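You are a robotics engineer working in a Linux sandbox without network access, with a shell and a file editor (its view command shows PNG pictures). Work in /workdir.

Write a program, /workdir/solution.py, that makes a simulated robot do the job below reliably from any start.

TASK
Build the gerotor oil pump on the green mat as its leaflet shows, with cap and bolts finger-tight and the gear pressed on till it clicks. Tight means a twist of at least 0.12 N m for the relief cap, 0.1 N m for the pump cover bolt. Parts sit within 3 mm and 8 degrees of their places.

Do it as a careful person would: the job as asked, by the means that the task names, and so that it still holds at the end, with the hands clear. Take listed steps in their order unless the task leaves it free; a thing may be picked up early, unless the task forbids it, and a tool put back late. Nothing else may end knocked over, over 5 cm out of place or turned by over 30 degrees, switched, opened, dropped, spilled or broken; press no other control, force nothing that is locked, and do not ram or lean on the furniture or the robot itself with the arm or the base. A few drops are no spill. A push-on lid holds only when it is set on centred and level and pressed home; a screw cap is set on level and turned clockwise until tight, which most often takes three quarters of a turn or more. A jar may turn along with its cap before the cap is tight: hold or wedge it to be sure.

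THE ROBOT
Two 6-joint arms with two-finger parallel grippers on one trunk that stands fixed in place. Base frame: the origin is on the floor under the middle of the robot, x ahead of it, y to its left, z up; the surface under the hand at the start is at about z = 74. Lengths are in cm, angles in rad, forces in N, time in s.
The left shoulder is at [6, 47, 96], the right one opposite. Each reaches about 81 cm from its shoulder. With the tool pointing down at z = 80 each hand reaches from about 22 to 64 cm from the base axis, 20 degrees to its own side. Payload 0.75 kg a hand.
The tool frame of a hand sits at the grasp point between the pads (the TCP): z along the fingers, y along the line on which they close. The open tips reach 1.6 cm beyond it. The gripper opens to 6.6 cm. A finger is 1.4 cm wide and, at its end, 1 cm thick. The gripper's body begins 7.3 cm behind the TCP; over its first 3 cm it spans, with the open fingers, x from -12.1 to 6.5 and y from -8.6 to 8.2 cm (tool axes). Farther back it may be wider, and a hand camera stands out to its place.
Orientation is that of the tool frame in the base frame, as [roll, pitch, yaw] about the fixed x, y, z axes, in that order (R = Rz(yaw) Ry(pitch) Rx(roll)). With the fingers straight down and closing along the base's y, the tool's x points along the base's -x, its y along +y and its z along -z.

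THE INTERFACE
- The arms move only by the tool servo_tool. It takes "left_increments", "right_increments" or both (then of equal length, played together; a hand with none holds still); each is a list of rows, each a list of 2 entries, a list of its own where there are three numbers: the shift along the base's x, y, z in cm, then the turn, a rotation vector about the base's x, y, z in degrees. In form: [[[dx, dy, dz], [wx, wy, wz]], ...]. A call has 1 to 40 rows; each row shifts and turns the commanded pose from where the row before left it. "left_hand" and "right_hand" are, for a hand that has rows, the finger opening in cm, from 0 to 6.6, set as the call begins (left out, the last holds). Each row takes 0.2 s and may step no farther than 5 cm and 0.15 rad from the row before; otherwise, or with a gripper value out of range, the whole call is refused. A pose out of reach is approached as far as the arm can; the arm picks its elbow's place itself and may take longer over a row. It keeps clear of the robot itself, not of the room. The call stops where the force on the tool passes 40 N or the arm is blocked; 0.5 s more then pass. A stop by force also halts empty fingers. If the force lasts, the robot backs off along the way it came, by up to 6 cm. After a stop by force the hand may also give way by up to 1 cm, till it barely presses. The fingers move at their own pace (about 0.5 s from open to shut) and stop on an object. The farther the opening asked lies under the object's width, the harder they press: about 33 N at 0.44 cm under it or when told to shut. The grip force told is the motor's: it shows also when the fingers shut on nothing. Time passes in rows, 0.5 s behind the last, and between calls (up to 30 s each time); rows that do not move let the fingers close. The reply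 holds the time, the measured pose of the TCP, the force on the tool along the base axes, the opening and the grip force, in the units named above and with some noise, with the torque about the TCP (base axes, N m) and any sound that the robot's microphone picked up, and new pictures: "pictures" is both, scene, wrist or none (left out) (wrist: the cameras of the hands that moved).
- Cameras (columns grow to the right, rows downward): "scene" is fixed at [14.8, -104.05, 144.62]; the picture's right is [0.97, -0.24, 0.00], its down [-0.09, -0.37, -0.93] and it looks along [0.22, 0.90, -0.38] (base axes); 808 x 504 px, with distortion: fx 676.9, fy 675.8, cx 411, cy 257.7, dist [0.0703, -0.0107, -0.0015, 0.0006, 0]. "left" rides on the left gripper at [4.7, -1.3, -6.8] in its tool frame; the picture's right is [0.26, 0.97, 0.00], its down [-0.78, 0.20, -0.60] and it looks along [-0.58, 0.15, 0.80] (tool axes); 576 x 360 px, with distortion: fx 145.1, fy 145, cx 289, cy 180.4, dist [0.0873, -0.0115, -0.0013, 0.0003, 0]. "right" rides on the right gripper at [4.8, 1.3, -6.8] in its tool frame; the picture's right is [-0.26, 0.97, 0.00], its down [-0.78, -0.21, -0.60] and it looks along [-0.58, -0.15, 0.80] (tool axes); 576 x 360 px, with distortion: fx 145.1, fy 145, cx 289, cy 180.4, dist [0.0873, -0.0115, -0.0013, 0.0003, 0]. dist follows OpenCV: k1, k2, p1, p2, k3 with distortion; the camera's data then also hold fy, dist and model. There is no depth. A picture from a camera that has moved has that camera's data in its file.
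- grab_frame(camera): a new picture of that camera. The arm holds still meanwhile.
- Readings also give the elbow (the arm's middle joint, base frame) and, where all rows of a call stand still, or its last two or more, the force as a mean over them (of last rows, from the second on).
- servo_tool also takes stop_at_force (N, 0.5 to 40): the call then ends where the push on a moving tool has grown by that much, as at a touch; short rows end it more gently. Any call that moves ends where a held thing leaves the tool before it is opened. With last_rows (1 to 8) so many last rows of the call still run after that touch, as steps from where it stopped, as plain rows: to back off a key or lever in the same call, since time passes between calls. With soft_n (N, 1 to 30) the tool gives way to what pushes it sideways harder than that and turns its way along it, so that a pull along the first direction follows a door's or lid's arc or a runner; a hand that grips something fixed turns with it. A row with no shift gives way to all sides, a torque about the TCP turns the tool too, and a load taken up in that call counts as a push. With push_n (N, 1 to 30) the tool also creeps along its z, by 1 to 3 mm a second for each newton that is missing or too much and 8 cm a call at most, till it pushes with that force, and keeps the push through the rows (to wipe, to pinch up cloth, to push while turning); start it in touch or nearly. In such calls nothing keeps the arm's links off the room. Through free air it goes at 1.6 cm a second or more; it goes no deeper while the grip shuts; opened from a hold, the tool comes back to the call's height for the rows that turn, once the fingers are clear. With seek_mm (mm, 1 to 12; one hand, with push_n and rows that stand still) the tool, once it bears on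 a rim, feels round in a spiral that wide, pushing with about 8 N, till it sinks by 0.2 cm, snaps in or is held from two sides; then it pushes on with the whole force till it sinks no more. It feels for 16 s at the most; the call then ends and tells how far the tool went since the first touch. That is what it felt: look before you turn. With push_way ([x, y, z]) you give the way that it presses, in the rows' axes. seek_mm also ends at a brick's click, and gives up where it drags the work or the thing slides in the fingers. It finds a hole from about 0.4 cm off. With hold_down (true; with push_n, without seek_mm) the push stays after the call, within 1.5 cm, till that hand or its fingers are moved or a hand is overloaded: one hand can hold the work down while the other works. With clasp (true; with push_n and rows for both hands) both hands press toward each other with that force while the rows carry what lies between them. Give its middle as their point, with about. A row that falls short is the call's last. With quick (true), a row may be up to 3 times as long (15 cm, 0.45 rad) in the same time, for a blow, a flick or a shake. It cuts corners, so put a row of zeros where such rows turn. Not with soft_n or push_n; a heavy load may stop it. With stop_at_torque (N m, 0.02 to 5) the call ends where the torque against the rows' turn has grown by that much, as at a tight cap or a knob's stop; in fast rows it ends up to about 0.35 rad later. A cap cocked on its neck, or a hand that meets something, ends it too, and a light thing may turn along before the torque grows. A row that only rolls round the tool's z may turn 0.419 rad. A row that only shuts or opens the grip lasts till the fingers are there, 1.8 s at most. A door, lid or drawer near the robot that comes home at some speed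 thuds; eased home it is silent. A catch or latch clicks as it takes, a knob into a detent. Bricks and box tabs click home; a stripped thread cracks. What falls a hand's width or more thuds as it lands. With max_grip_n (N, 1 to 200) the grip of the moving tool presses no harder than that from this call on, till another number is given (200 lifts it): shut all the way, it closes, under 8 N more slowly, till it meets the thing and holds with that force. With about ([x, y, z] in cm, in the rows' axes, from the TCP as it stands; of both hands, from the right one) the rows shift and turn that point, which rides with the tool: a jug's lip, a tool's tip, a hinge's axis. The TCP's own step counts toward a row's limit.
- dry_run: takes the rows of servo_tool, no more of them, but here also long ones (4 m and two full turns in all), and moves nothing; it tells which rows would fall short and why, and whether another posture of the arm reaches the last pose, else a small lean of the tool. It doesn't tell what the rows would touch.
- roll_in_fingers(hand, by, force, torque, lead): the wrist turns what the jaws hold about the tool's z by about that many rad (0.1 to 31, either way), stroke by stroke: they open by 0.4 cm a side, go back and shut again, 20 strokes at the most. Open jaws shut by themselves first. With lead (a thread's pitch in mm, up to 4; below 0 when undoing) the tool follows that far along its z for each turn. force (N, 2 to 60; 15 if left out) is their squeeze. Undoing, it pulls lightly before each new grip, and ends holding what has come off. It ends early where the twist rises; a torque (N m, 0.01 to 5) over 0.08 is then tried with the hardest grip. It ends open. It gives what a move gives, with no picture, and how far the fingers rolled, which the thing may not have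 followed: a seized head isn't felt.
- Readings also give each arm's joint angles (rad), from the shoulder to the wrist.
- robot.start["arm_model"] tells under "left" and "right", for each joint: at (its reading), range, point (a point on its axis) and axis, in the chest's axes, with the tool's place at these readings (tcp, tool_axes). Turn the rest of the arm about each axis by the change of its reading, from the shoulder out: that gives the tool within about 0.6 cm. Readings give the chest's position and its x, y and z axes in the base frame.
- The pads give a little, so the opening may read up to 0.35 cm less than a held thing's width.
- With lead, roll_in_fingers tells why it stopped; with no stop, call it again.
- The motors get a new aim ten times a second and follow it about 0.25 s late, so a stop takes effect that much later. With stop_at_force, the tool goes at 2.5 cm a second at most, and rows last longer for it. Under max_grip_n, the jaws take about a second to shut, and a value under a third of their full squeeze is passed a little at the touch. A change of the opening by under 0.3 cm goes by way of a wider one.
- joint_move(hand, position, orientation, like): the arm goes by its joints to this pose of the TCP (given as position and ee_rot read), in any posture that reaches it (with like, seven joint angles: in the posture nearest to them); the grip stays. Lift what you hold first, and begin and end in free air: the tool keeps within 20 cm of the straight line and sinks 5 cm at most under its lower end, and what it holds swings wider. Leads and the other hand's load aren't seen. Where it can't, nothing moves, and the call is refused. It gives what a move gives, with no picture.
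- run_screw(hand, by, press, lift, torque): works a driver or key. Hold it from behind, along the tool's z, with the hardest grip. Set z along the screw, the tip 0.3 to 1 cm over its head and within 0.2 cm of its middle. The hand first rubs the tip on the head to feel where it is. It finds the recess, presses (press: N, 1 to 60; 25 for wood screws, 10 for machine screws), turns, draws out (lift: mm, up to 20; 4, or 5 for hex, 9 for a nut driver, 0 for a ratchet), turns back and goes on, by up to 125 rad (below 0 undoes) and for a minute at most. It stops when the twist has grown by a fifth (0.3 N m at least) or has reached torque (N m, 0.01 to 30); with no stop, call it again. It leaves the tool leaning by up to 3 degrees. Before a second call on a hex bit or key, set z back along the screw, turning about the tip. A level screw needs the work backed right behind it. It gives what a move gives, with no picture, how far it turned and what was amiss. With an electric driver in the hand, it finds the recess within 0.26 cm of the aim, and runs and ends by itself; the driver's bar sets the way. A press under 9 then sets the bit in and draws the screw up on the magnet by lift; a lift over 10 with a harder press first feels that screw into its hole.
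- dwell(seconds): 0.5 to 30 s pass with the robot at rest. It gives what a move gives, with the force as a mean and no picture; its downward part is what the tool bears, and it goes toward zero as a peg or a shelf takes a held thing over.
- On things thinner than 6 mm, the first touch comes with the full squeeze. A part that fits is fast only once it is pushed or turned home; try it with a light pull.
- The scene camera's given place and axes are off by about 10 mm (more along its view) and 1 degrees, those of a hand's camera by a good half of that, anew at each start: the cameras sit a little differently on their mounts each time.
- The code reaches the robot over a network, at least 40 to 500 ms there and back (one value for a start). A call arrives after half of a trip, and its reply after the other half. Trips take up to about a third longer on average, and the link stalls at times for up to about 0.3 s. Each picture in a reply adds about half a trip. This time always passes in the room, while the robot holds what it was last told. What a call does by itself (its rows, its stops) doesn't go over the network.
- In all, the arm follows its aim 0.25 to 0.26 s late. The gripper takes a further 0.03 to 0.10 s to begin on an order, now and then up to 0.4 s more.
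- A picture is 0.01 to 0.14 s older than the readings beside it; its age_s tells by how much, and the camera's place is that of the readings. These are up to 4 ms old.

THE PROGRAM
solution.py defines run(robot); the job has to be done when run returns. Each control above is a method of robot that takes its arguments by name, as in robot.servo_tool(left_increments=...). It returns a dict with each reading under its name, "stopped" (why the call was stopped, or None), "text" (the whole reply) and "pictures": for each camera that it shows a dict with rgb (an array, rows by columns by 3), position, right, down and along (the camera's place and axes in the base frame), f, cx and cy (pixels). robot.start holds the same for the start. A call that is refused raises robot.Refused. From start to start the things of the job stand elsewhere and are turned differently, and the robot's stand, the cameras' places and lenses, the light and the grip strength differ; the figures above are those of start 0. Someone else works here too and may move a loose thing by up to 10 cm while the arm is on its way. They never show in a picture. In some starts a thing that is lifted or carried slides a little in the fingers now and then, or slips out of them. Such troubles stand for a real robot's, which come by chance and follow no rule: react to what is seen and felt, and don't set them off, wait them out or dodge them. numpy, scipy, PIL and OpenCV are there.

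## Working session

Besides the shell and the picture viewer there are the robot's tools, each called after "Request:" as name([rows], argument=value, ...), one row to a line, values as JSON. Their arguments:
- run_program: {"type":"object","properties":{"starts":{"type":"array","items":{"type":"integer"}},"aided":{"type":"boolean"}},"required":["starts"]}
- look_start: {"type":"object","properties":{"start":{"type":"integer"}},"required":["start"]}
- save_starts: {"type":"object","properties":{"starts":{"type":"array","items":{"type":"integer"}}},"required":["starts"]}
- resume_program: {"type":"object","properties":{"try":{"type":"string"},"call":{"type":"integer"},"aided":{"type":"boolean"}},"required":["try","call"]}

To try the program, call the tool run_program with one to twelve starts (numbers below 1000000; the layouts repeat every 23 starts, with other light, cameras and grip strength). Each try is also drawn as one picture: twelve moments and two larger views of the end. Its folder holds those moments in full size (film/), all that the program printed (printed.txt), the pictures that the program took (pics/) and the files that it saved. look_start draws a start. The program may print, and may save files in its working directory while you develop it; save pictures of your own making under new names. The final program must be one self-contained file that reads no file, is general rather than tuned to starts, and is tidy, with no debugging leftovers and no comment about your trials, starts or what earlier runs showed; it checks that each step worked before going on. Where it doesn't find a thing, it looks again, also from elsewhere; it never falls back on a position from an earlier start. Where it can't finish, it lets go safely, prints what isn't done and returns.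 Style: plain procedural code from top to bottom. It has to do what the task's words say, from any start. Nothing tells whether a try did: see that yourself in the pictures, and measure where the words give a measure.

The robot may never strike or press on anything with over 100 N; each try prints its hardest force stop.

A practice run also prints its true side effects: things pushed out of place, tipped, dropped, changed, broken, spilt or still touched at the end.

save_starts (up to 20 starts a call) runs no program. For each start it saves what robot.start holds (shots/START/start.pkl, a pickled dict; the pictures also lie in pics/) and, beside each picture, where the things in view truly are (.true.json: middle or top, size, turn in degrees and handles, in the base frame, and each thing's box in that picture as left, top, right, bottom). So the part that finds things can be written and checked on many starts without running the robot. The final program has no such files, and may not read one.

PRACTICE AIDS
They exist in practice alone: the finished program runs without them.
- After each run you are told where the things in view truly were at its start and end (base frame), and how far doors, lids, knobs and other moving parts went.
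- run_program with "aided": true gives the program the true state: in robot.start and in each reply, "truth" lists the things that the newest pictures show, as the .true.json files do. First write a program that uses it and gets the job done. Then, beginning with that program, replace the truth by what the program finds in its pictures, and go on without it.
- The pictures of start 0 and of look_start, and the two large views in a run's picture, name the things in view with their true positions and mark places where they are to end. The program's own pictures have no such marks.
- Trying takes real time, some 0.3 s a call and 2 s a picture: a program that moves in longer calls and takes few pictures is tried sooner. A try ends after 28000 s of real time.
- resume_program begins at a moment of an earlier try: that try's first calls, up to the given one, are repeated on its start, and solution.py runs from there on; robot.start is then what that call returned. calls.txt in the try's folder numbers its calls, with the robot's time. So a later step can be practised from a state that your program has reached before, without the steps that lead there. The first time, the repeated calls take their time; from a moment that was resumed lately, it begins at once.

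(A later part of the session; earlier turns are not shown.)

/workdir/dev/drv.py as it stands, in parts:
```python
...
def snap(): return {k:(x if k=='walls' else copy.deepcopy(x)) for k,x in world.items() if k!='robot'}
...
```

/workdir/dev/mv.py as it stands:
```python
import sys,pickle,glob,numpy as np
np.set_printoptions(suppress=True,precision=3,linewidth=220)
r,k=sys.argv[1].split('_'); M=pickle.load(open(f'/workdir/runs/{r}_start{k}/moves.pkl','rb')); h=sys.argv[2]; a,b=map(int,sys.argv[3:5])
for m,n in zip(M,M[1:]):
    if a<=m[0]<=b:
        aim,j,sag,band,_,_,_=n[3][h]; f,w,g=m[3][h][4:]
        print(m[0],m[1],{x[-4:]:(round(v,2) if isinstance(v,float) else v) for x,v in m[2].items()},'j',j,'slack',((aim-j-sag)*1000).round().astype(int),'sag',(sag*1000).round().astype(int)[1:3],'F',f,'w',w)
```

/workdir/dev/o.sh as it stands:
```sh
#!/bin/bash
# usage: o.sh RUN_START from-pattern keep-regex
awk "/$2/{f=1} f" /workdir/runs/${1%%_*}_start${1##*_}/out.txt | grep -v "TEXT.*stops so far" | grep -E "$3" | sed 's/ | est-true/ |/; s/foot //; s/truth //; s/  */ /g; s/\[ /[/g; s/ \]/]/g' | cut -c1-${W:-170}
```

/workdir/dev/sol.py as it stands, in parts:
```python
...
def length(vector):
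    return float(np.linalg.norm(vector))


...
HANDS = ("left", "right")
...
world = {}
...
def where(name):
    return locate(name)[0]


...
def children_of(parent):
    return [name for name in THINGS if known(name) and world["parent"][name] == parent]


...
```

Request:
run_program(starts=[6,12,7,13,26,42,52,98], aided=true)

```text
start 6: the program ran to its end; ended at 1599 s after 742 calls; force stops 0; side effects: none; picture: runs/020_start6/film.png
truly, at the start (base frame, cm): pump body middle [45.1, 7.0, 76.0], turned 30.0 degrees; outer rotor middle [46.3, 26.2, 74.7], turned -68.0 degrees; inner rotor with shaft middle [32.5, 25.1, 78.2], turned -65.0 degrees; pump cover middle [59.0, 27.4, 75.0], turned 179.0 degrees; brass relief plunger middle [30.6, -6.2, 74.8], turned -97.0 degrees; red relief spring middle [32.5, 5.5, 76.1], turned -90.0 degrees; pump cover bolt middle [32.5, 17.0, 75.8], turned -90.0 degrees; pump cover bolt middle [32.5, 11.5, 75.8], turned -90.0 degrees; relief cap middle [36.9, -11.1, 74.9], turned -17.0 degrees; drive gear middle [45.5, -9.2, 74.9], turned 98.0 degrees; fuel injector middle [37.8, -17.2, 78.3], turned -90.0 degrees; fuel injector middle [37.8, -22.2, 78.3], turned -90.0 degrees; injector grommet middle [31.0, -16.8, 74.7], turned -90.0 degrees; injector grommet middle [31.0, -21.8, 74.7], turned -90.0 degrees; fuel injector middle [37.8, -27.2, 78.3], turned -90.0 degrees; injector grommet middle [31.0, -26.8, 74.7], turned -90.0 degrees
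truly, at the end (base frame, cm): pump body middle [40.6, 14.2, 76.0], turned 4.0 degrees; inner rotor with shaft middle [40.6, 13.2, 77.6], turned -111.0 degrees; pump cover middle [40.6, 13.1, 77.8], turned -176.0 degrees; pump cover bolt middle [35.7, 12.8, 78.0], turned -155.0 degrees; pump cover bolt middle [32.5, 11.5, 75.8], turned -90.0 degrees; relief cap middle [40.3, 18.9, 78.2], turned 80.0 degrees; drive gear middle [45.5, -9.2, 74.9], turned 98.0 degrees; rail spacer middle [31.0, -37.3, 76.0], turned -90.0 degrees; fuel injector middle [37.8, -32.2, 78.3], turned -90.0 degrees; fuel injector middle [37.8, -27.2, 78.3], turned -90.0 degrees; rail spacer middle [31.0, -42.5, 76.0], turned -90.0 degrees; brass pressure sensor middle [38.5, -37.6, 77.8], turned -90.0 degrees; injector grommet middle [31.0, -31.8, 74.7], turned -90.0 degrees; injector grommet middle [31.0, -26.8, 74.7], turned -90.0 degrees; red pulse damper middle [38.5, -43.6, 77.4], turned -90.0 degrees; fuel injector middle [37.8, -22.2, 78.3], turned -90.0 degrees

start 12: the program ran to its end; ended at 1975 s after 1100 calls; force stops 1, the hardest at 40 N; side effects: none; picture: runs/020_start12/film.png
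truly, at the start (base frame, cm): pump body middle [46.5, -16.1, 76.0], turned -79.0 degrees; outer rotor middle [41.7, -1.8, 74.7], turned -163.0 degrees; inner rotor with shaft middle [32.5, 0.1, 78.2], turned -65.0 degrees; pump cover middle [55.4, -0.1, 75.0], turned -22.0 degrees; brass relief plunger middle [63.7, -11.7, 74.8], turned -17.0 degrees; red relief spring middle [32.5, -19.5, 76.1], turned -90.0 degrees; pump cover bolt middle [32.5, -8.0, 75.8], turned -90.0 degrees; pump cover bolt middle [32.5, -13.5, 75.8], turned -90.0 degrees; relief cap middle [47.2, -26.4, 74.9], turned 2.0 degrees; drive gear middle [61.9, -20.1, 74.9], turned -52.0 degrees; fuel injector middle [37.8, -42.2, 78.3], turned -90.0 degrees; fuel injector middle [37.8, -47.2, 78.3], turned -90.0 degrees; injector grommet middle [31.0, -41.8, 74.7], turned -90.0 degrees; fuel injector middle [37.8, -52.2, 78.3], turned -90.0 degrees; injector grommet middle [31.0, -46.8, 74.7], turned -90.0 degrees; fuel injector middle [37.8, -57.2, 78.3], turned -90.0 degrees
truly, at the end (base frame, cm): pump body middle [42.7, -18.9, 76.0], turned -114.0 degrees; pump cover middle [41.8, -18.4, 77.8], turned -114.0 degrees; brass relief plunger middle [47.1, -20.8, 75.4], turned 26.0 degrees; pump cover bolt middle [43.8, -14.0, 77.3], turned -134.0 degrees; pump cover bolt middle [39.8, -22.9, 77.3], turned -93.0 degrees; relief cap middle [47.1, -20.8, 78.2], turned -114.0 degrees; drive gear middle [41.8, -18.4, 79.8], turned -26.0 degrees; fuel injector middle [37.8, -42.2, 78.3], turned -90.0 degrees; injector grommet middle [31.0, -41.8, 74.7], turned -90.0 degrees; fuel injector middle [37.8, -47.2, 78.3], turned -90.0 degrees; injector grommet middle [31.0, -46.8, 74.7], turned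 -90.0 degrees; fuel injector middle [37.8, -52.2, 78.3], turned -90.0 degrees; injector grommet middle [31.0, -51.8, 74.7], turned -90.0 degrees; fuel injector middle [37.8, -57.2, 78.3], turned -90.0 degrees; injector grommet middle [31.0, -56.8, 74.7], turned -90.0 degrees; rail spacer middle [31.0, -62.3, 76.0], turned -90.0 degrees

start 7: the program ran to its end; ended at 250 s after 146 calls; force stops 20, the hardest at 40 N; side effects: op body is still touched; picture: runs/020_start7/film.png
truly, at the start (base frame, cm): pump body middle [53.6, 3.4, 76.0], turned -43.0 degrees; outer rotor middle [43.4, 18.2, 74.7], turned 39.0 degrees; inner rotor with shaft middle [32.5, 25.1, 78.2], turned -65.0 degrees; pump cover middle [57.4, 20.6, 75.0], turned 178.0 degrees; brass relief plunger middle [39.9, 10.8, 74.8], turned 180.0 degrees; red relief spring middle [32.5, 5.5, 76.1], turned -90.0 degrees; pump cover bolt middle [32.5, 17.0, 75.8], turned -90.0 degrees; pump cover bolt middle [32.5, 11.5, 75.8], turned -90.0 degrees; relief cap middle [36.5, 4.5, 74.9], turned 60.0 degrees; drive gear middle [37.4, -6.0, 74.9], turned 116.0 degrees; fuel injector middle [37.8, -17.2, 78.3], turned -90.0 degrees; fuel injector middle [37.8, -22.2, 78.3], turned -90.0 degrees; injector grommet middle [31.0, -16.8, 74.7], turned -90.0 degrees; injector grommet middle [31.0, -21.8, 74.7], turned -90.0 degrees; fuel injector middle [37.8, -27.2, 78.3], turned -90.0 degrees; injector grommet middle [31.0, -26.8, 74.7], turned -90.0 degrees
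truly, at the end (base frame, cm): pump body middle [56.6, 0.7, 89.5], turned -46.0 degrees; outer rotor middle [48.3, 13.6, 74.7], turned 60.0 degrees; pump cover middle [57.4, 20.6, 75.0], turned 178.0 degrees; brass relief plunger middle [39.9, 10.8, 74.8], turned 180.0 degrees; relief cap middle [36.5, 4.5, 74.9], turned 60.0 degrees; oil pump leaflet middle [77.7, 10.6, 95.3], turned -90.0 degrees; fuel injector middle [37.8, -17.2, 78.3], turned -90.0 degrees; rail spacer middle [31.0, -37.3, 76.0], turned -90.0 degrees; fuel injector middle [37.8, -32.2, 78.3], turned -90.0 degrees; rail spacer middle [31.0, -42.5, 76.0], turned -90.0 degrees; fuel injector middle [37.8, -27.2, 78.3], turned -90.0 degrees; brass pressure sensor middle [38.5, -37.6, 77.8], turned -90.0 degrees; injector grommet middle [31.0, -31.8, 74.7], turned -90.0 degrees; injector grommet middle [31.0, -26.8, 74.7], turned -90.0 degrees; red pulse damper middle [38.5, -43.6, 77.4], turned -90.0 degrees; fuel injector middle [37.8, -22.2, 78.3], turned -90.0 degrees

start 13: the program ran to its end; ended at 998 s after 694 calls; force stops 0; side effects: none; picture: runs/020_start13/film.png
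truly, at the start (base frame, cm): pump body middle [49.1, -16.5, 76.0], turned -86.0 degrees; outer rotor middle [60.7, -14.5, 74.7], turned -162.0 degrees; inner rotor with shaft middle [32.5, 5.1, 78.2], turned -65.0 degrees; pump cover middle [50.8, 1.2, 75.0], turned 117.0 degrees; brass relief plunger middle [39.9, -20.6, 74.8], turned -105.0 degrees; red relief spring middle [32.5, -14.5, 76.1], turned -90.0 degrees; pump cover bolt middle [32.5, -3.0, 75.8], turned -90.0 degrees; pump cover bolt middle [32.5, -8.5, 75.8], turned -90.0 degrees; relief cap middle [41.1, -5.3, 74.9], turned -83.0 degrees; drive gear middle [38.7, -29.1, 74.9], turned -169.0 degrees; fuel injector middle [37.8, -37.2, 78.3], turned -90.0 degrees; fuel injector middle [37.8, -42.2, 78.3], turned -90.0 degrees; fuel injector middle [37.8, -47.2, 78.3], turned -90.0 degrees; fuel injector middle [37.8, -52.2, 78.3], turned -90.0 degrees; injector grommet middle [31.0, -36.8, 74.7], turned -90.0 degrees; injector grommet middle [31.0, -41.8, 74.7], turned -90.0 degrees
truly, at the end (base frame, cm): pump body middle [50.0, -24.9, 76.0], turned -143.0 degrees; outer rotor middle [49.1, -24.2, 76.1], turned 162.0 degrees; inner rotor with shaft middle [49.4, -24.1, 77.6], turned -120.0 degrees; pump cover middle [49.4, -24.1, 77.8], turned 37.0 degrees; pump cover bolt middle [53.3, -21.1, 78.0], turned -96.0 degrees; pump cover bolt middle [32.5, -8.5, 75.8], turned -90.0 degrees; relief cap middle [52.9, -28.7, 78.2], turned 172.0 degrees; drive gear middle [38.7, -29.1, 74.9], turned -169.0 degrees; fuel injector middle [37.8, -37.2, 78.3], turned -90.0 degrees; fuel injector middle [37.8, -42.2, 78.3], turned -90.0 degrees; injector grommet middle [31.0, -36.8, 74.7], turned -90.0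 degrees; injector grommet middle [31.0, -41.8, 74.7], turned -90.0 degrees; fuel injector middle [37.8, -47.2, 78.3], turned -90.0 degrees; injector grommet middle [31.0, -46.8, 74.7], turned -90.0 degrees; fuel injector middle [37.8, -52.2, 78.3], turned -90.0 degrees; injector grommet middle [31.0, -51.8, 74.7], turned -90.0 degrees

start 26: the program ran to its end; ended at 164 s after 95 calls; force stops 10, the hardest at 40 N; side effects: op body is still touched; picture: runs/020_start26/film.png
truly, at the start (base frame, cm): pump body middle [53.2, -5.2, 76.0], turned -47.0 degrees; outer rotor middle [41.0, 10.5, 74.7], turned -121.0 degrees; inner rotor with shaft middle [32.5, 10.1, 78.2], turned -65.0 degrees; pump cover middle [62.3, 13.1, 75.0], turned 45.0 degrees; brass relief plunger middle [51.3, 5.7, 74.8], turned 85.0 degrees; red relief spring middle [32.5, -9.4, 76.1], turned -90.0 degrees; pump cover bolt middle [32.5, 2.1, 75.8], turned -90.0 degrees; pump cover bolt middle [32.5, -3.4, 75.8], turned -90.0 degrees; relief cap middle [53.3, -19.8, 74.9], turned 21.0 degrees; drive gear middle [42.7, -21.7, 74.9], turned 121.0 degrees; fuel injector middle [37.8, -32.2, 78.3], turned -90.0 degrees; fuel injector middle [37.8, -37.2, 78.3], turned -90.0 degrees; injector grommet middle [31.0, -31.7, 74.7], turned -90.0 degrees; injector grommet middle [31.0, -36.7, 74.7], turned -90.0 degrees; fuel injector middle [37.8, -42.2, 78.3], turned -90.0 degrees; injector grommet middle [31.0, -41.7, 74.7], turned -90.0 degrees
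truly, at the end (base frame, cm): pump body middle [20.2, -31.2, 104.1], turned 37.0 degrees; outer rotor middle [41.0, 10.5, 74.7], turned -121.0 degrees; inner rotor with shaft middle [32.5, 10.1, 78.2], turned -65.0 degrees; pump cover middle [62.3, 13.1, 75.0], turned 45.0 degrees; brass relief plunger middle [51.3, 5.7, 74.8], turned 85.0 degrees; red relief spring middle [32.5, -9.4, 76.1], turned -90.0 degrees; pump cover bolt middle [32.5, 2.1, 75.8], turned -90.0 degrees; pump cover bolt middle [32.5, -3.4, 75.8], turned -90.0 degrees; relief cap middle [53.3, -19.8, 74.9], turned 21.0 degrees; drive gear middle [42.7, -21.7, 74.9], turned 121.0 degrees; fuel injector middle [37.8, -32.2, 78.3], turned -90.0 degrees; fuel injector middle [37.8, -37.2, 78.3], turned -90.0 degrees; fuel injector middle [37.8, -42.2, 78.3], turned -90.0 degrees; injector grommet middle [31.0, -36.7, 74.7], turned -90.0 degrees; injector grommet middle [31.0, -31.7, 74.7], turned -90.0 degrees; injector grommet middle [31.0, -41.7, 74.7], turned -90.0 degrees

start 42: the program ran to its end; ended at 222 s after 144 calls; force stops 18, the hardest at 40 N; side effects: op body is still touched; picture: runs/020_start42/film.png
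truly, at the start (base frame, cm): pump body middle [47.1, -8.4, 76.0], turned 122.0 degrees; outer rotor middle [42.0, 15.1, 74.7], turned -110.0 degrees; inner rotor with shaft middle [32.5, 15.1, 78.2], turned -65.0 degrees; pump cover middle [62.7, 11.2, 75.0], turned -70.0 degrees; brass relief plunger middle [34.8, -12.1, 74.8], turned -12.0 degrees; red relief spring middle [32.5, -4.4, 76.1], turned -90.0 degrees; pump cover bolt middle [32.5, 7.1, 75.8], turned -90.0 degrees; pump cover bolt middle [32.5, 1.6, 75.8], turned -90.0 degrees; relief cap middle [38.1, 4.4, 74.9], turned 82.0 degrees; drive gear middle [59.8, -1.9, 74.9], turned -176.0 degrees; fuel injector middle [37.8, -27.2, 78.3], turned -90.0 degrees; fuel injector middle [37.8, -32.2, 78.3], turned -90.0 degrees; injector grommet middle [31.0, -26.7, 74.7], turned -90.0 degrees; injector grommet middle [31.0, -31.7, 74.7], turned -90.0 degrees; fuel injector middle [37.8, -37.2, 78.3], turned -90.0 degrees; injector grommet middle [31.0, -36.7, 74.7], turned -90.0 degrees
truly, at the end (base frame, cm): pump body middle [46.3, -6.4, 76.2], turned 131.0 degrees; outer rotor middle [46.1, 5.2, 74.7], turned -114.0 degrees; inner rotor with shaft middle [32.5, 15.1, 78.2], turned -65.0 degrees; pump cover middle [62.7, 11.2, 75.0], turned -70.0 degrees; brass relief plunger middle [34.8, -12.1, 74.8], turned -12.0 degrees; red relief spring middle [32.5, -4.4, 76.1], turned -90.0 degrees; pump cover bolt middle [32.5, 7.1, 75.8], turned -90.0 degrees; pump cover bolt middle [32.5, 1.6, 75.8], turned -90.0 degrees; relief cap middle [38.1, 4.4, 74.9], turned 82.0 degrees; drive gear middle [59.8, -1.9, 74.9], turned -176.0 degrees; fuel injector middle [37.8, -27.2, 78.3], turned -90.0 degrees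; injector grommet middle [31.0, -26.7, 74.7], turned -90.0 degrees; oil pump leaflet middle [78.0, 1.6, 95.3], turned -88.0 degrees; fuel injector middle [37.8, -32.2, 78.3], turned -90.0 degrees; fuel injector middle [37.8, -37.2, 78.3], turned -90.0 degrees; fuel injector middle [37.8, -42.2, 78.3], turned -90.0 degrees

start 52: the program ran to its end; ended at 1411 s after 754 calls; force stops 0; side effects: none; picture: runs/020_start52/film.png
truly, at the start (base frame, cm): pump body middle [45.1, 7.1, 76.0], turned 30.0 degrees; outer rotor middle [46.3, 26.2, 74.7], turned -68.0 degrees; inner rotor with shaft middle [32.5, 25.1, 78.2], turned -65.0 degrees; pump cover middle [59.0, 27.4, 75.0], turned 179.0 degrees; brass relief plunger middle [30.6, -6.2, 74.8], turned -97.0 degrees; red relief spring middle [32.5, 5.6, 76.1], turned -90.0 degrees; pump cover bolt middle [32.5, 17.1, 75.8], turned -90.0 degrees; pump cover bolt middle [32.5, 11.6, 75.8], turned -90.0 degrees; relief cap middle [36.9, -11.1, 74.9], turned -17.0 degrees; drive gear middle [45.5, -9.2, 74.9], turned 98.0 degrees; fuel injector middle [37.8, -17.2, 78.3], turned -90.0 degrees; injector grommet middle [31.0, -16.7, 74.7], turned -90.0 degrees; fuel injector middle [37.8, -22.2, 78.3], turned -90.0 degrees; injector grommet middle [31.0, -21.7, 74.7], turned -90.0 degrees; fuel injector middle [37.8, -27.2, 78.3], turned -90.0 degrees; injector grommet middle [31.0, -26.7, 74.7], turned -90.0 degrees
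truly, at the end (base frame, cm): pump body middle [42.2, 14.3, 76.0], turned 20.0 degrees; inner rotor with shaft middle [42.5, 13.4, 77.6], turned -119.0 degrees; pump cover middle [42.4, 13.3, 77.8], turned -168.0 degrees; pump cover bolt middle [37.7, 12.3, 78.1], turned -153.0 degrees; pump cover bolt middle [32.5, 11.6, 75.8], turned -90.0 degrees; relief cap middle [40.6, 18.8, 78.2], turned 115.0 degrees; drive gear middle [45.5, -9.2, 74.9], turned 98.0 degrees; fuel injector middle [37.8, -32.2, 78.3], turned -90.0 degrees; rail spacer middle [31.0, -37.2, 76.0], turned -90.0 degrees; fuel injector middle [37.8, -27.2, 78.3], turned -90.0 degrees; rail spacer middle [31.0, -42.4, 76.0], turned -90.0 degrees; brass pressure sensor middle [38.5, -37.5, 77.8], turned -90.0 degrees; injector grommet middle [31.0, -31.7, 74.7], turned -90.0 degrees; injector grommet middle [31.0, -26.7, 74.7], turned -90.0 degrees; fuel injector middle [37.8, -22.2, 78.3], turned -90.0 degrees; red pulse damper middle [38.5, -43.5, 77.4], turned -90.0 degrees

start 98: the program ran to its end; ended at 1231 s after 611 calls; force stops 0; side effects: none; picture: runs/020_start98/film.png
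truly, at the start (base frame, cm): pump body middle [45.1, 7.1, 76.0], turned 30.0 degrees; outer rotor middle [46.3, 26.2, 74.7], turned -68.0 degrees; inner rotor with shaft middle [32.5, 25.1, 78.2], turned -65.0 degrees; pump cover middle [59.0, 27.4, 75.0], turned 179.0 degrees; brass relief plunger middle [30.6, -6.2, 74.8], turned -97.0 degrees; red relief spring middle [32.5, 5.6, 76.1], turned -90.0 degrees; pump cover bolt middle [32.5, 17.1, 75.8], turned -90.0 degrees; pump cover bolt middle [32.5, 11.6, 75.8], turned -90.0 degrees; relief cap middle [36.9, -11.1, 74.9], turned -17.0 degrees; drive gear middle [45.5, -9.2, 74.9], turned 98.0 degrees; fuel injector middle [37.8, -17.2, 78.3], turned -90.0 degrees; fuel injector middle [37.8, -22.2, 78.3], turned -90.0 degrees; injector grommet middle [31.0, -16.7, 74.7], turned -90.0 degrees; injector grommet middle [31.0, -21.7, 74.7], turned -90.0 degrees; fuel injector middle [37.8, -27.2, 78.3], turned -90.0 degrees; injector grommet middle [31.0, -26.7, 74.7], turned -90.0 degrees
truly, at the end (base frame, cm): pump body middle [43.0, 14.6, 76.0], turned 26.0 degrees; inner rotor with shaft middle [43.6, 13.7, 77.6], turned -90.0 degrees; pump cover middle [43.6, 13.7, 77.8], turned -147.0 degrees; pump cover bolt middle [39.6, 11.1, 78.1], turned -143.0 degrees; pump cover bolt middle [32.5, 11.6, 75.8], turned -90.0 degrees; relief cap middle [40.9, 18.9, 78.2], turned 129.0 degrees; drive gear middle [45.5, -9.2, 74.9], turned 98.0 degrees; rail spacer middle [31.0, -37.2, 76.0], turned -90.0 degrees; fuel injector middle [37.8, -32.2, 78.3], turned -90.0 degrees; fuel injector middle [37.8, -27.2, 78.3], turned -90.0 degrees; rail spacer middle [31.0, -42.4, 76.0], turned -90.0 degrees; brass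 pressure sensor middle [38.5, -37.5, 77.8], turned -90.0 degrees; injector grommet middle [31.0, -31.7, 74.7], turned -90.0 degrees; injector grommet middle [31.0, -26.7, 74.7], turned -90.0 degrees; red pulse damper middle [38.5, -43.5, 77.4], turned -90.0 degrees; fuel injector middle [37.8, -22.2, 78.3], turned -90.0 degrees
```

```bash
cd /workdir && W=150 dev/o.sh 020_26 "# pick right body" "." | grep -v " pic \|Trouble" | head -12;  python3 dev/mv.py 020_26 right 44 70 | cut -c1-170; grep -m1 "# pick left body" runs/020_start7/out.txt;  python3 dev/mv.py 020_7 left 76 96 | cut -c1-170
```

```text
# pick right body [0.2 -3.4 3.3]t0 @31
 lowered 0.01 miss [0.04 0.09] p 1.3
 in hand body [0.14 3.44 3.2] axis [-0. -0.01 -1.] w 1.17
 body [53.0, -5.6, 78.2] yaw -50.0 tilt 3 [75.8, 80.6] | [-0.26 -0.1 0.12] yaw 1.7 lean 2.1 
# put right body [44. -11.5 74.]t0 @51
 STOP 52 stopped in row 1 (right hand): the force on the tool passed its limit at 40 N (the readings are from after the
 at turn_joints < move < travel < put < shift < place_body
# back_off @52
 STOP 56 stopped in row 2 (right hand): the force on the tool passed its limit at 40 N (the readings are from after the
 at turn_joints < move < withdraw < back_off
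# back_off @56
 STOP 58 stopped in row 2 (right hand): the force on the tool passed its limit at 40 N (the readings are from after the
44 110.0 {} j [-0.703  1.084  0.701 -0.046  1.362 -1.479] slack [ 3 26 -4  1 -4  3] sag [-12 -10] F [0.3, 1.0, 3.0] w 2.55
45 111.0 {} j [-0.702  1.089  0.705 -0.045  1.349 -1.478] slack [ 2 29 -9  0 -2  2] sag [-12 -10] F [-5.5, -4.0, 3.5] w 2.55
46 112.0 {} j [-0.701  1.105  0.701 -0.047  1.343 -1.479] slack [-3 21 -5  2 -6  3] sag [-12 -10] F [-12.7, -10.1, 3.1] w 2.55
47 113.0 {} j [-0.701  1.108  0.697 -0.047  1.344 -1.479] slack [ 0 -2  4  0 -1  0] sag [-12 -10] F [0.4, 0.0, -0.8] w 2.52
48 113.8 {'ures': 'wrist'} j [-0.702  1.107  0.698 -0.047  1.343 -1.479] slack [ 0 -2  3  0  0  0] sag [-12 -10] F [-3.1, -2.2, -1.8] w 2.55
49 115.5 {'hand': 0.0} j [-0.702  1.105  0.702 -0.049  1.341 -1.474] slack [ 1  0  0  2  2 -5] sag [-12 -10] F [7.0, 5.5, -0.4] w 1.18
50 116.3 {'ures': 'wrist'} j [-0.702  1.105  0.702 -0.049  1.341 -1.474] slack [ 1 15  3  3  6 -5] sag [-27 -13] F [6.9, 6.5, -0.6] w 1.18
51 118.0 {} j [-0.703  1.097  0.636 -0.047  1.452 -1.478] slack [  1 -17  -9   1   5   3] sag [-76  17] F [13.9, 12.2, -16.4] w 1.17
52 119.3 {} j [-0.702  1.096  0.635 -0.047  1.471 -1.475] slack [ -2  76 -17   8  21  -4] sag [-76  17] F [-4.0, -3.5, -1.8] w 1.17
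53 120.2 {} j [-0.702  1.093  0.627 -0.053  1.466 -1.474] slack [ 0  3  7  6  4 -1] sag [-76  17] F [19.5, 16.5, -10.1] w 1.17
54 121.5 {} j [-0.702  1.091  0.636 -0.056  1.459 -1.475] slack [ 0  6 -1  9 12  0] sag [-76  17] F [30.6, 26.2, -11.7] w 1.17
55 122.4 {} j [-0.701  1.087  0.608 -0.056  1.501 -1.475] slack [ -1 -24  -8   2   6  -3] sag [-83  17] F [20.9, 17.4, -19.5] w 1.17
56 123.3 {} j [-0.702  1.085  0.61  -0.055  1.505 -1.475] slack [ -2  83 -17   1  10  -4] sag [-83  17] F [-16.6, -13.6, -2.4] w 1.17
57 124.5 {} j [-0.701  1.086  0.602 -0.055  1.511 -1.474] slack [-1 -2  7  0 -6 -1] sag [-83  17] F [10.3, 8.9, -14.0] w 1.17
58 125.7 {} j [-0.701  1.086  0.586 -0.055  1.525 -1.474] slack [ -2  83 -17   1  10  -4] sag [-83  17] F [-11.0, -9.6, -1.4] w 1.17
59 127.3 {} j [-0.701  1.086  0.641 -0.054  1.495 -1.475] slack [ -2  83 -17   1  10  -4] sag [-83  17] F [-10.4, -8.2, -3.2] w 1.17
60 128.5 {} j [-0.701  1.087  0.674 -0.054  1.476 -1.474] slack [ -2  82 -50   0  29  -4] sag [-83  17] F [13.9, 12.9, -3.1] w 1.17
61 129.9 {} j [-0.702  1.084  0.702 -0.053  1.463 -1.475] slack [ -2  83 -17   1  10  -4] sag [-83  17] F [-12.7, -10.3, -2.0] w 1.17
62 131.1 {} j [-0.701  1.086  0.716 -0.053  1.451 -1.474] slack [ -2  81 -31   0  23  -4] sag [-83  17] F [16.8, 13.7, 0.2] w 1.2
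63 132.2 {} j [-0.701  1.053  0.752 -0.052  1.427 -1.474] slack [  0  33 -36  -1  24   0] sag [-83  17] F [26.0, 23.3, -10.7] w 1.14
64 133.4 {} j [-0.701  1.041  0.756 -0.052  1.425 -1.474] slack [  0  44 -40  -1  26   0] sag [-83  17] F [22.2, 19.0, -8.2] w 1.14
65 134.4 {} j [-0.7    1.04   0.768 -0.051  1.427 -1.473] slack [ -2  83 -17   1  10  -4] sag [-83  17] F [3.0, 2.7, -1.6] w 1.14
66 135.4 {} j [-0.7    1.038  0.764 -0.052  1.43  -1.473] slack [ 0  1  5  0 -3  0] sag [-83  17] F [9.1, 8.2, -14.3] w 1.14
67 136.6 {} j [-0.7    1.037  0.762 -0.051  1.431 -1.474] slack [ 0  2  6 -1 -4  1] sag [-83  17] F [14.3, 11.9, -13.1] w 1.14
68 137.6 {} j [-0.7    1.033  0.735 -0.05   1.474 -1.473] slack [  0 -29  -2  -1   6   0] sag [-97  21] F [25.6, 20.6, -22.3] w 1.14
69 138.3 {} j [-0.7    1.035  0.731 -0.052  1.478 -1.473] slack [ -2  97 -21   1  10  -4] sag [-97  21] F [-7.1, -6.2, -2.7] w 1.14
70 139.3 {} j [-0.698  1.032  0.726 -0.05   1.482 -1.473] slack [-3  3  5 -2 -4  0] sag [-97  21] F [12.8, 10.5, -16.5] w 1.14
# pick left body [-2.   2.7  3.4]t14 @69
76 159.6 {} j [ 0.755  1.088  0.694 -0.156  1.168  0.62 ] slack [ 3 20 -6 -1  1  0] sag [-10 -29] F [-16.1, 15.4, 1.5] w 2.51
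77 160.6 {} j [ 0.756  1.089  0.69  -0.155  1.166  0.619] slack [ 3 18 -2 -2 -5  1] sag [-10 -29] F [-14.8, 14.9, 1.7] w 2.51
78 161.8 {} j [ 0.757  1.094  0.687 -0.154  1.149  0.616] slack [ 2 27  1 -3  4  4] sag [-10 -29] F [2.5, -0.6, 4.6] w 2.51
79 163.0 {} j [ 0.757  1.107  0.688 -0.155  1.157  0.618] slack [-3 22  1 -2  3  2] sag [-10 -29] F [-12.0, 12.0, 2.5] w 2.51
80 164.2 {} j [ 0.757  1.117  0.684 -0.161  1.143  0.619] slack [-4 22  4  4 -1  1] sag [-10 -29] F [1.4, -1.2, 3.1] w 2.51
81 165.4 {} j [ 0.759  1.12   0.685 -0.157  1.136  0.618] slack [ 1 26  3  1  2  2] sag [-10 -29] F [-5.5, 5.7, 2.5] w 2.51
82 166.5 {} j [ 0.758  1.125  0.683 -0.158  1.142  0.618] slack [-3 23  5  1  3  3] sag [-10 -29] F [-9.9, 10.2, 2.7] w 2.51
83 167.7 {} j [ 0.758  1.124  0.686 -0.155  1.143  0.614] slack [ 0  1 -2 -2 -1  4] sag [-10 -29] F [-10.1, 9.7, -1.2] w 2.51
84 168.7 {'ures': 'wrist'} j [ 0.758  1.127  0.682 -0.16   1.14   0.613] slack [ 0 -1  1  2  2  5] sag [-10 -29] F [14.3, -13.3, -2.3] w 2.51
85 170.8 {'hand': 0.0} j [ 0.758  1.124  0.689 -0.159  1.135  0.615] slack [ 0  2 -5  1  7  3] sag [-10 -29] F [9.6, -10.3, -0.2] w 1.3
86 171.8 {'ures': 'wrist'} j [ 0.758  1.124  0.689 -0.159  1.135  0.615] slack [ 0 17 -2  2 14  1] sag [-25 -33] F [9.5, -10.4, 0.2] w 1.3
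87 173.9 {} j [ 0.759  1.124  0.634 -0.151  1.244  0.6  ] slack [ -1 -26  -7   2   5  -3] sag [-83  -9] F [19.1, -17.3, -20.6] w 1.3
88 175.5 {} j [ 0.758  1.124  0.609 -0.148  1.285  0.591] slack [-1 83  9  3 14 -2] sag [-83  -9] F [7.0, -5.9, -0.8] w 1.3
89 176.7 {} j [ 0.759  1.124  0.572 -0.151  1.289  0.592] slack [-1  0 37  3 -4 -1] sag [-83  -9] F [6.9, -5.3, -12.9] w 1.3
90 178.2 {} j [ 0.759  1.12   0.574 -0.151  1.286  0.592] slack [-1  4 34  3 -1 -1] sag [-83  -9] F [8.9, -9.6, -13.2] w 1.3
91 179.3 {} j [ 0.759  1.119  0.579 -0.149  1.297  0.591] slack [-1 83  9  3 14 -2] sag [-83  -9] F [-13.3, 12.4, -2.8] w 1.3
92 180.7 {} j [ 0.759  1.109  0.531 -0.151  1.299  0.59 ] slack [-1 10 48  1 -2  1] sag [-83  -9] F [2.2, -2.4, -9.8] w 1.3
93 182.1 {} j [ 0.76   1.109  0.527 -0.152  1.3    0.592] slack [-1 11 52  2 -3 -1] sag [-83  -9] F [2.1, -0.9, -11.1] w 1.3
94 183.3 {} j [ 0.759  1.111  0.539 -0.149  1.314  0.591] slack [-1 83  9  3 14 -2] sag [-83  -9] F [-19.2, 18.3, -3.3] w 1.29
95 184.6 {} j [ 0.761  1.105  0.486 -0.154  1.318  0.592] slack [-2  6 52  5 -4 -1] sag [-83  -9] F [10.2, -9.1, -9.1] w 1.29
96 186.0 {} j [ 0.761  1.107  0.481 -0.154  1.321  0.59 ] slack [-2  4 57  5 -7  1] sag [-83  -9] F [13.4, -11.6, -8.6] w 1.29
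```

```bash
cd /workdir/dev && cat > t_load.py <<'E'
import pickle,copy,sys,glob
from sol import *
np.set_printoptions(suppress=True,precision=2,linewidth=220)
MASS={'body':.35,'outer rotor':.15,'cover':.11,'gear':.12,'inner rotor':.14}
def load(h):
    a=world[h]; ch=a['chain']; j=a['joints']+a['error']; P=where(h); s=ch['points'][1]
    w=P[:3,3]-20*P[:3,2]-s; b=w[:2]/length(w[:2]); re=30.6*np.sin(j[1]+.2)
    t=1.168*re+1.666*length(w[:2])+10.5*(P[:2,2]@b)
    return t,sum(MASS.get(n,0)*((where(n)[:2,3]-s[:2])@b) for n in children_of(h))
for run in sys.argv[1:]:
    r,k=run.split('_')
    M=pickle.load(open(f'/workdir/runs/{r}_start{k}/moves.pkl','rb')); S=pickle.load(open(f'/workdir/runs/{r}_start{k}/snap.pkl','rb'))
    out={h:[] for h in HANDS}
    for m,n in zip(M,M[1:]):
        ss=[s for s in S if s['call']<m[0] and 'after' in s]
        if not ss: continue
        nx=[s for s in S if s['call']>=m[0]]
        for h in HANDS:
            j0=m[3][h][1]; aim,j=n[3][h][:2]
            if aim[1]-m[3][h][0][1]<-.01 and aim[1]-j[1]<-.03:
                W=ss[-1]['after']; world.update(copy.deepcopy({x:y for x,y in W.items() if x!='walls'})); world[h]['joints']=j0
                if m[3][h][5]<0: continue
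                a,b=load(h); out[h].append((a+b,b,(j[1]-j0[1])*1000,m[3][h][4][2],m[0]))
    for h in HANDS:
        print(run,h,' | '.join('%.0f(%.0f) d%.0f F%.0f'%o[:4] for o in sorted(out[h])[::-1][:9]))
E
python3 t_load.py 019_7 020_7 020_26 020_42 020_6 020_12 020_13 020_52 020_98
```

```text
019_7 left 157(23) d-0 F-6 | 157(22) d-3 F-12 | 157(22) d1 F-9 | 156(23) d-2 F-12 | 156(22) d-1 F-9 | 156(22) d3 F-10 | 156(22) d-3 F-15 | 156(22) d-2 F-8 | 154(21) d-2 F-8
019_7 right 113(0) d-97 F0
020_7 left 160(24) d7 F-12 | 160(24) d12 F-7 | 160(24) d-1 F-8 | 160(24) d11 F-10 | 160(24) d-1 F-14 | 160(24) d-2 F-12 | 160(24) d7 F-9 | 160(24) d3 F-5 | 160(24) d1 F-10
020_7 right 113(0) d-99 F1
020_26 left 136(0) d-233 F-7 | 113(0) d-73 F1
020_26 right 154(22) d-8 F-16 | 154(21) d-4 F-20 | 153(21) d2 F-14 | 153(21) d-3 F-10 | 151(21) d-33 F-11 | 151(21) d-3 F-16 | 150(21) d-4 F-22 | 150(21) d-1 F-14 | 148(20) d-67 F-8
020_42 left 161(25) d-2 F-22 | 160(24) d-0 F-11 | 160(24) d-2 F-14 | 160(24) d1 F-16 | 159(24) d-0 F-21 | 159(24) d-1 F-14 | 158(24) d-1 F-7 | 158(24) d-1 F-7 | 140(9) d-53 F-6
020_42 right 113(0) d-71 F2
020_6 left 147(20) d-54 F-13 | 146(20) d-240 F-8 | 135(6) d-1 F-7 | 135(6) d-29 F-8 | 134(6) d-25 F-8 | 134(6) d-53 F-9 | 134(6) d-349 F-2 | 133(0) d-12 F-8 | 133(0) d-22 F-6
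020_6 right 114(0) d-97 F2 | 113(0) d-80 F1 | 113(0) d-89 F1 | 112(0) d-90 F-8
020_12 left 137(0) d-142 F-4 | 128(0) d-220 F-6 | 128(0) d-166 F-6 | 126(0) d-61 F-7 | 126(0) d-17 F-7 | 125(0) d-50 F-1 | 125(0) d-65 F-7 | 114(0) d-99 F-0 | 113(0) d-314 F1
020_12 right 141(7) d-16 F-10 | 141(7) d-23 F-8 | 141(7) d-16 F-8 | 141(7) d-119 F-8 | 140(8) d-158 F-3 | 139(9) d-4 F-7 | 139(9) d-27 F-7 | 139(7) d-8 F-8 | 139(7) d-18 F-8
020_13 left 113(0) d-74 F-0
020_13 right 144(9) d-10 F-7 | 144(10) d-324 F-6 | 144(9) d-37 F-8 | 143(7) d-10 F-8 | 143(7) d-18 F-7 | 142(7) d-26 F-8 | 142(7) d-13 F-9 | 142(7) d-444 F-5 | 140(8) d-29 F-6
020_52 left 146(20) d-59 F-12 | 145(20) d-212 F-10 | 135(6) d-10 F-7 | 134(6) d-18 F-8 | 134(6) d-14 F-8 | 134(6) d-58 F-8 | 134(6) d-309 F-4 | 134(0) d-7 F-7 | 133(0) d-23 F-8
020_52 right 112(0) d-72 F2 | 111(0) d-104 F-8
020_98 left 146(20) d-67 F-11 | 145(20) d-213 F-9 | 135(6) d-4 F-8 | 135(6) d-22 F-8 | 134(6) d-52 F-8 | 134(6) d-29 F-7 | 134(6) d-292 F-2 | 133(0) d-31 F-4 | 133(0) d-21 F-6
020_98 right 113(0) d-85 F2 | 113(0) d-90 F2 | 113(0) d-92 F2 | 113(0) d-7 F1 | 113(0) d-76 F1 | 112(0) d-81 F-7 | 111(0) d-18 F-7 | 111(0) d-237 F0 | 110(0) d-227 F0
```

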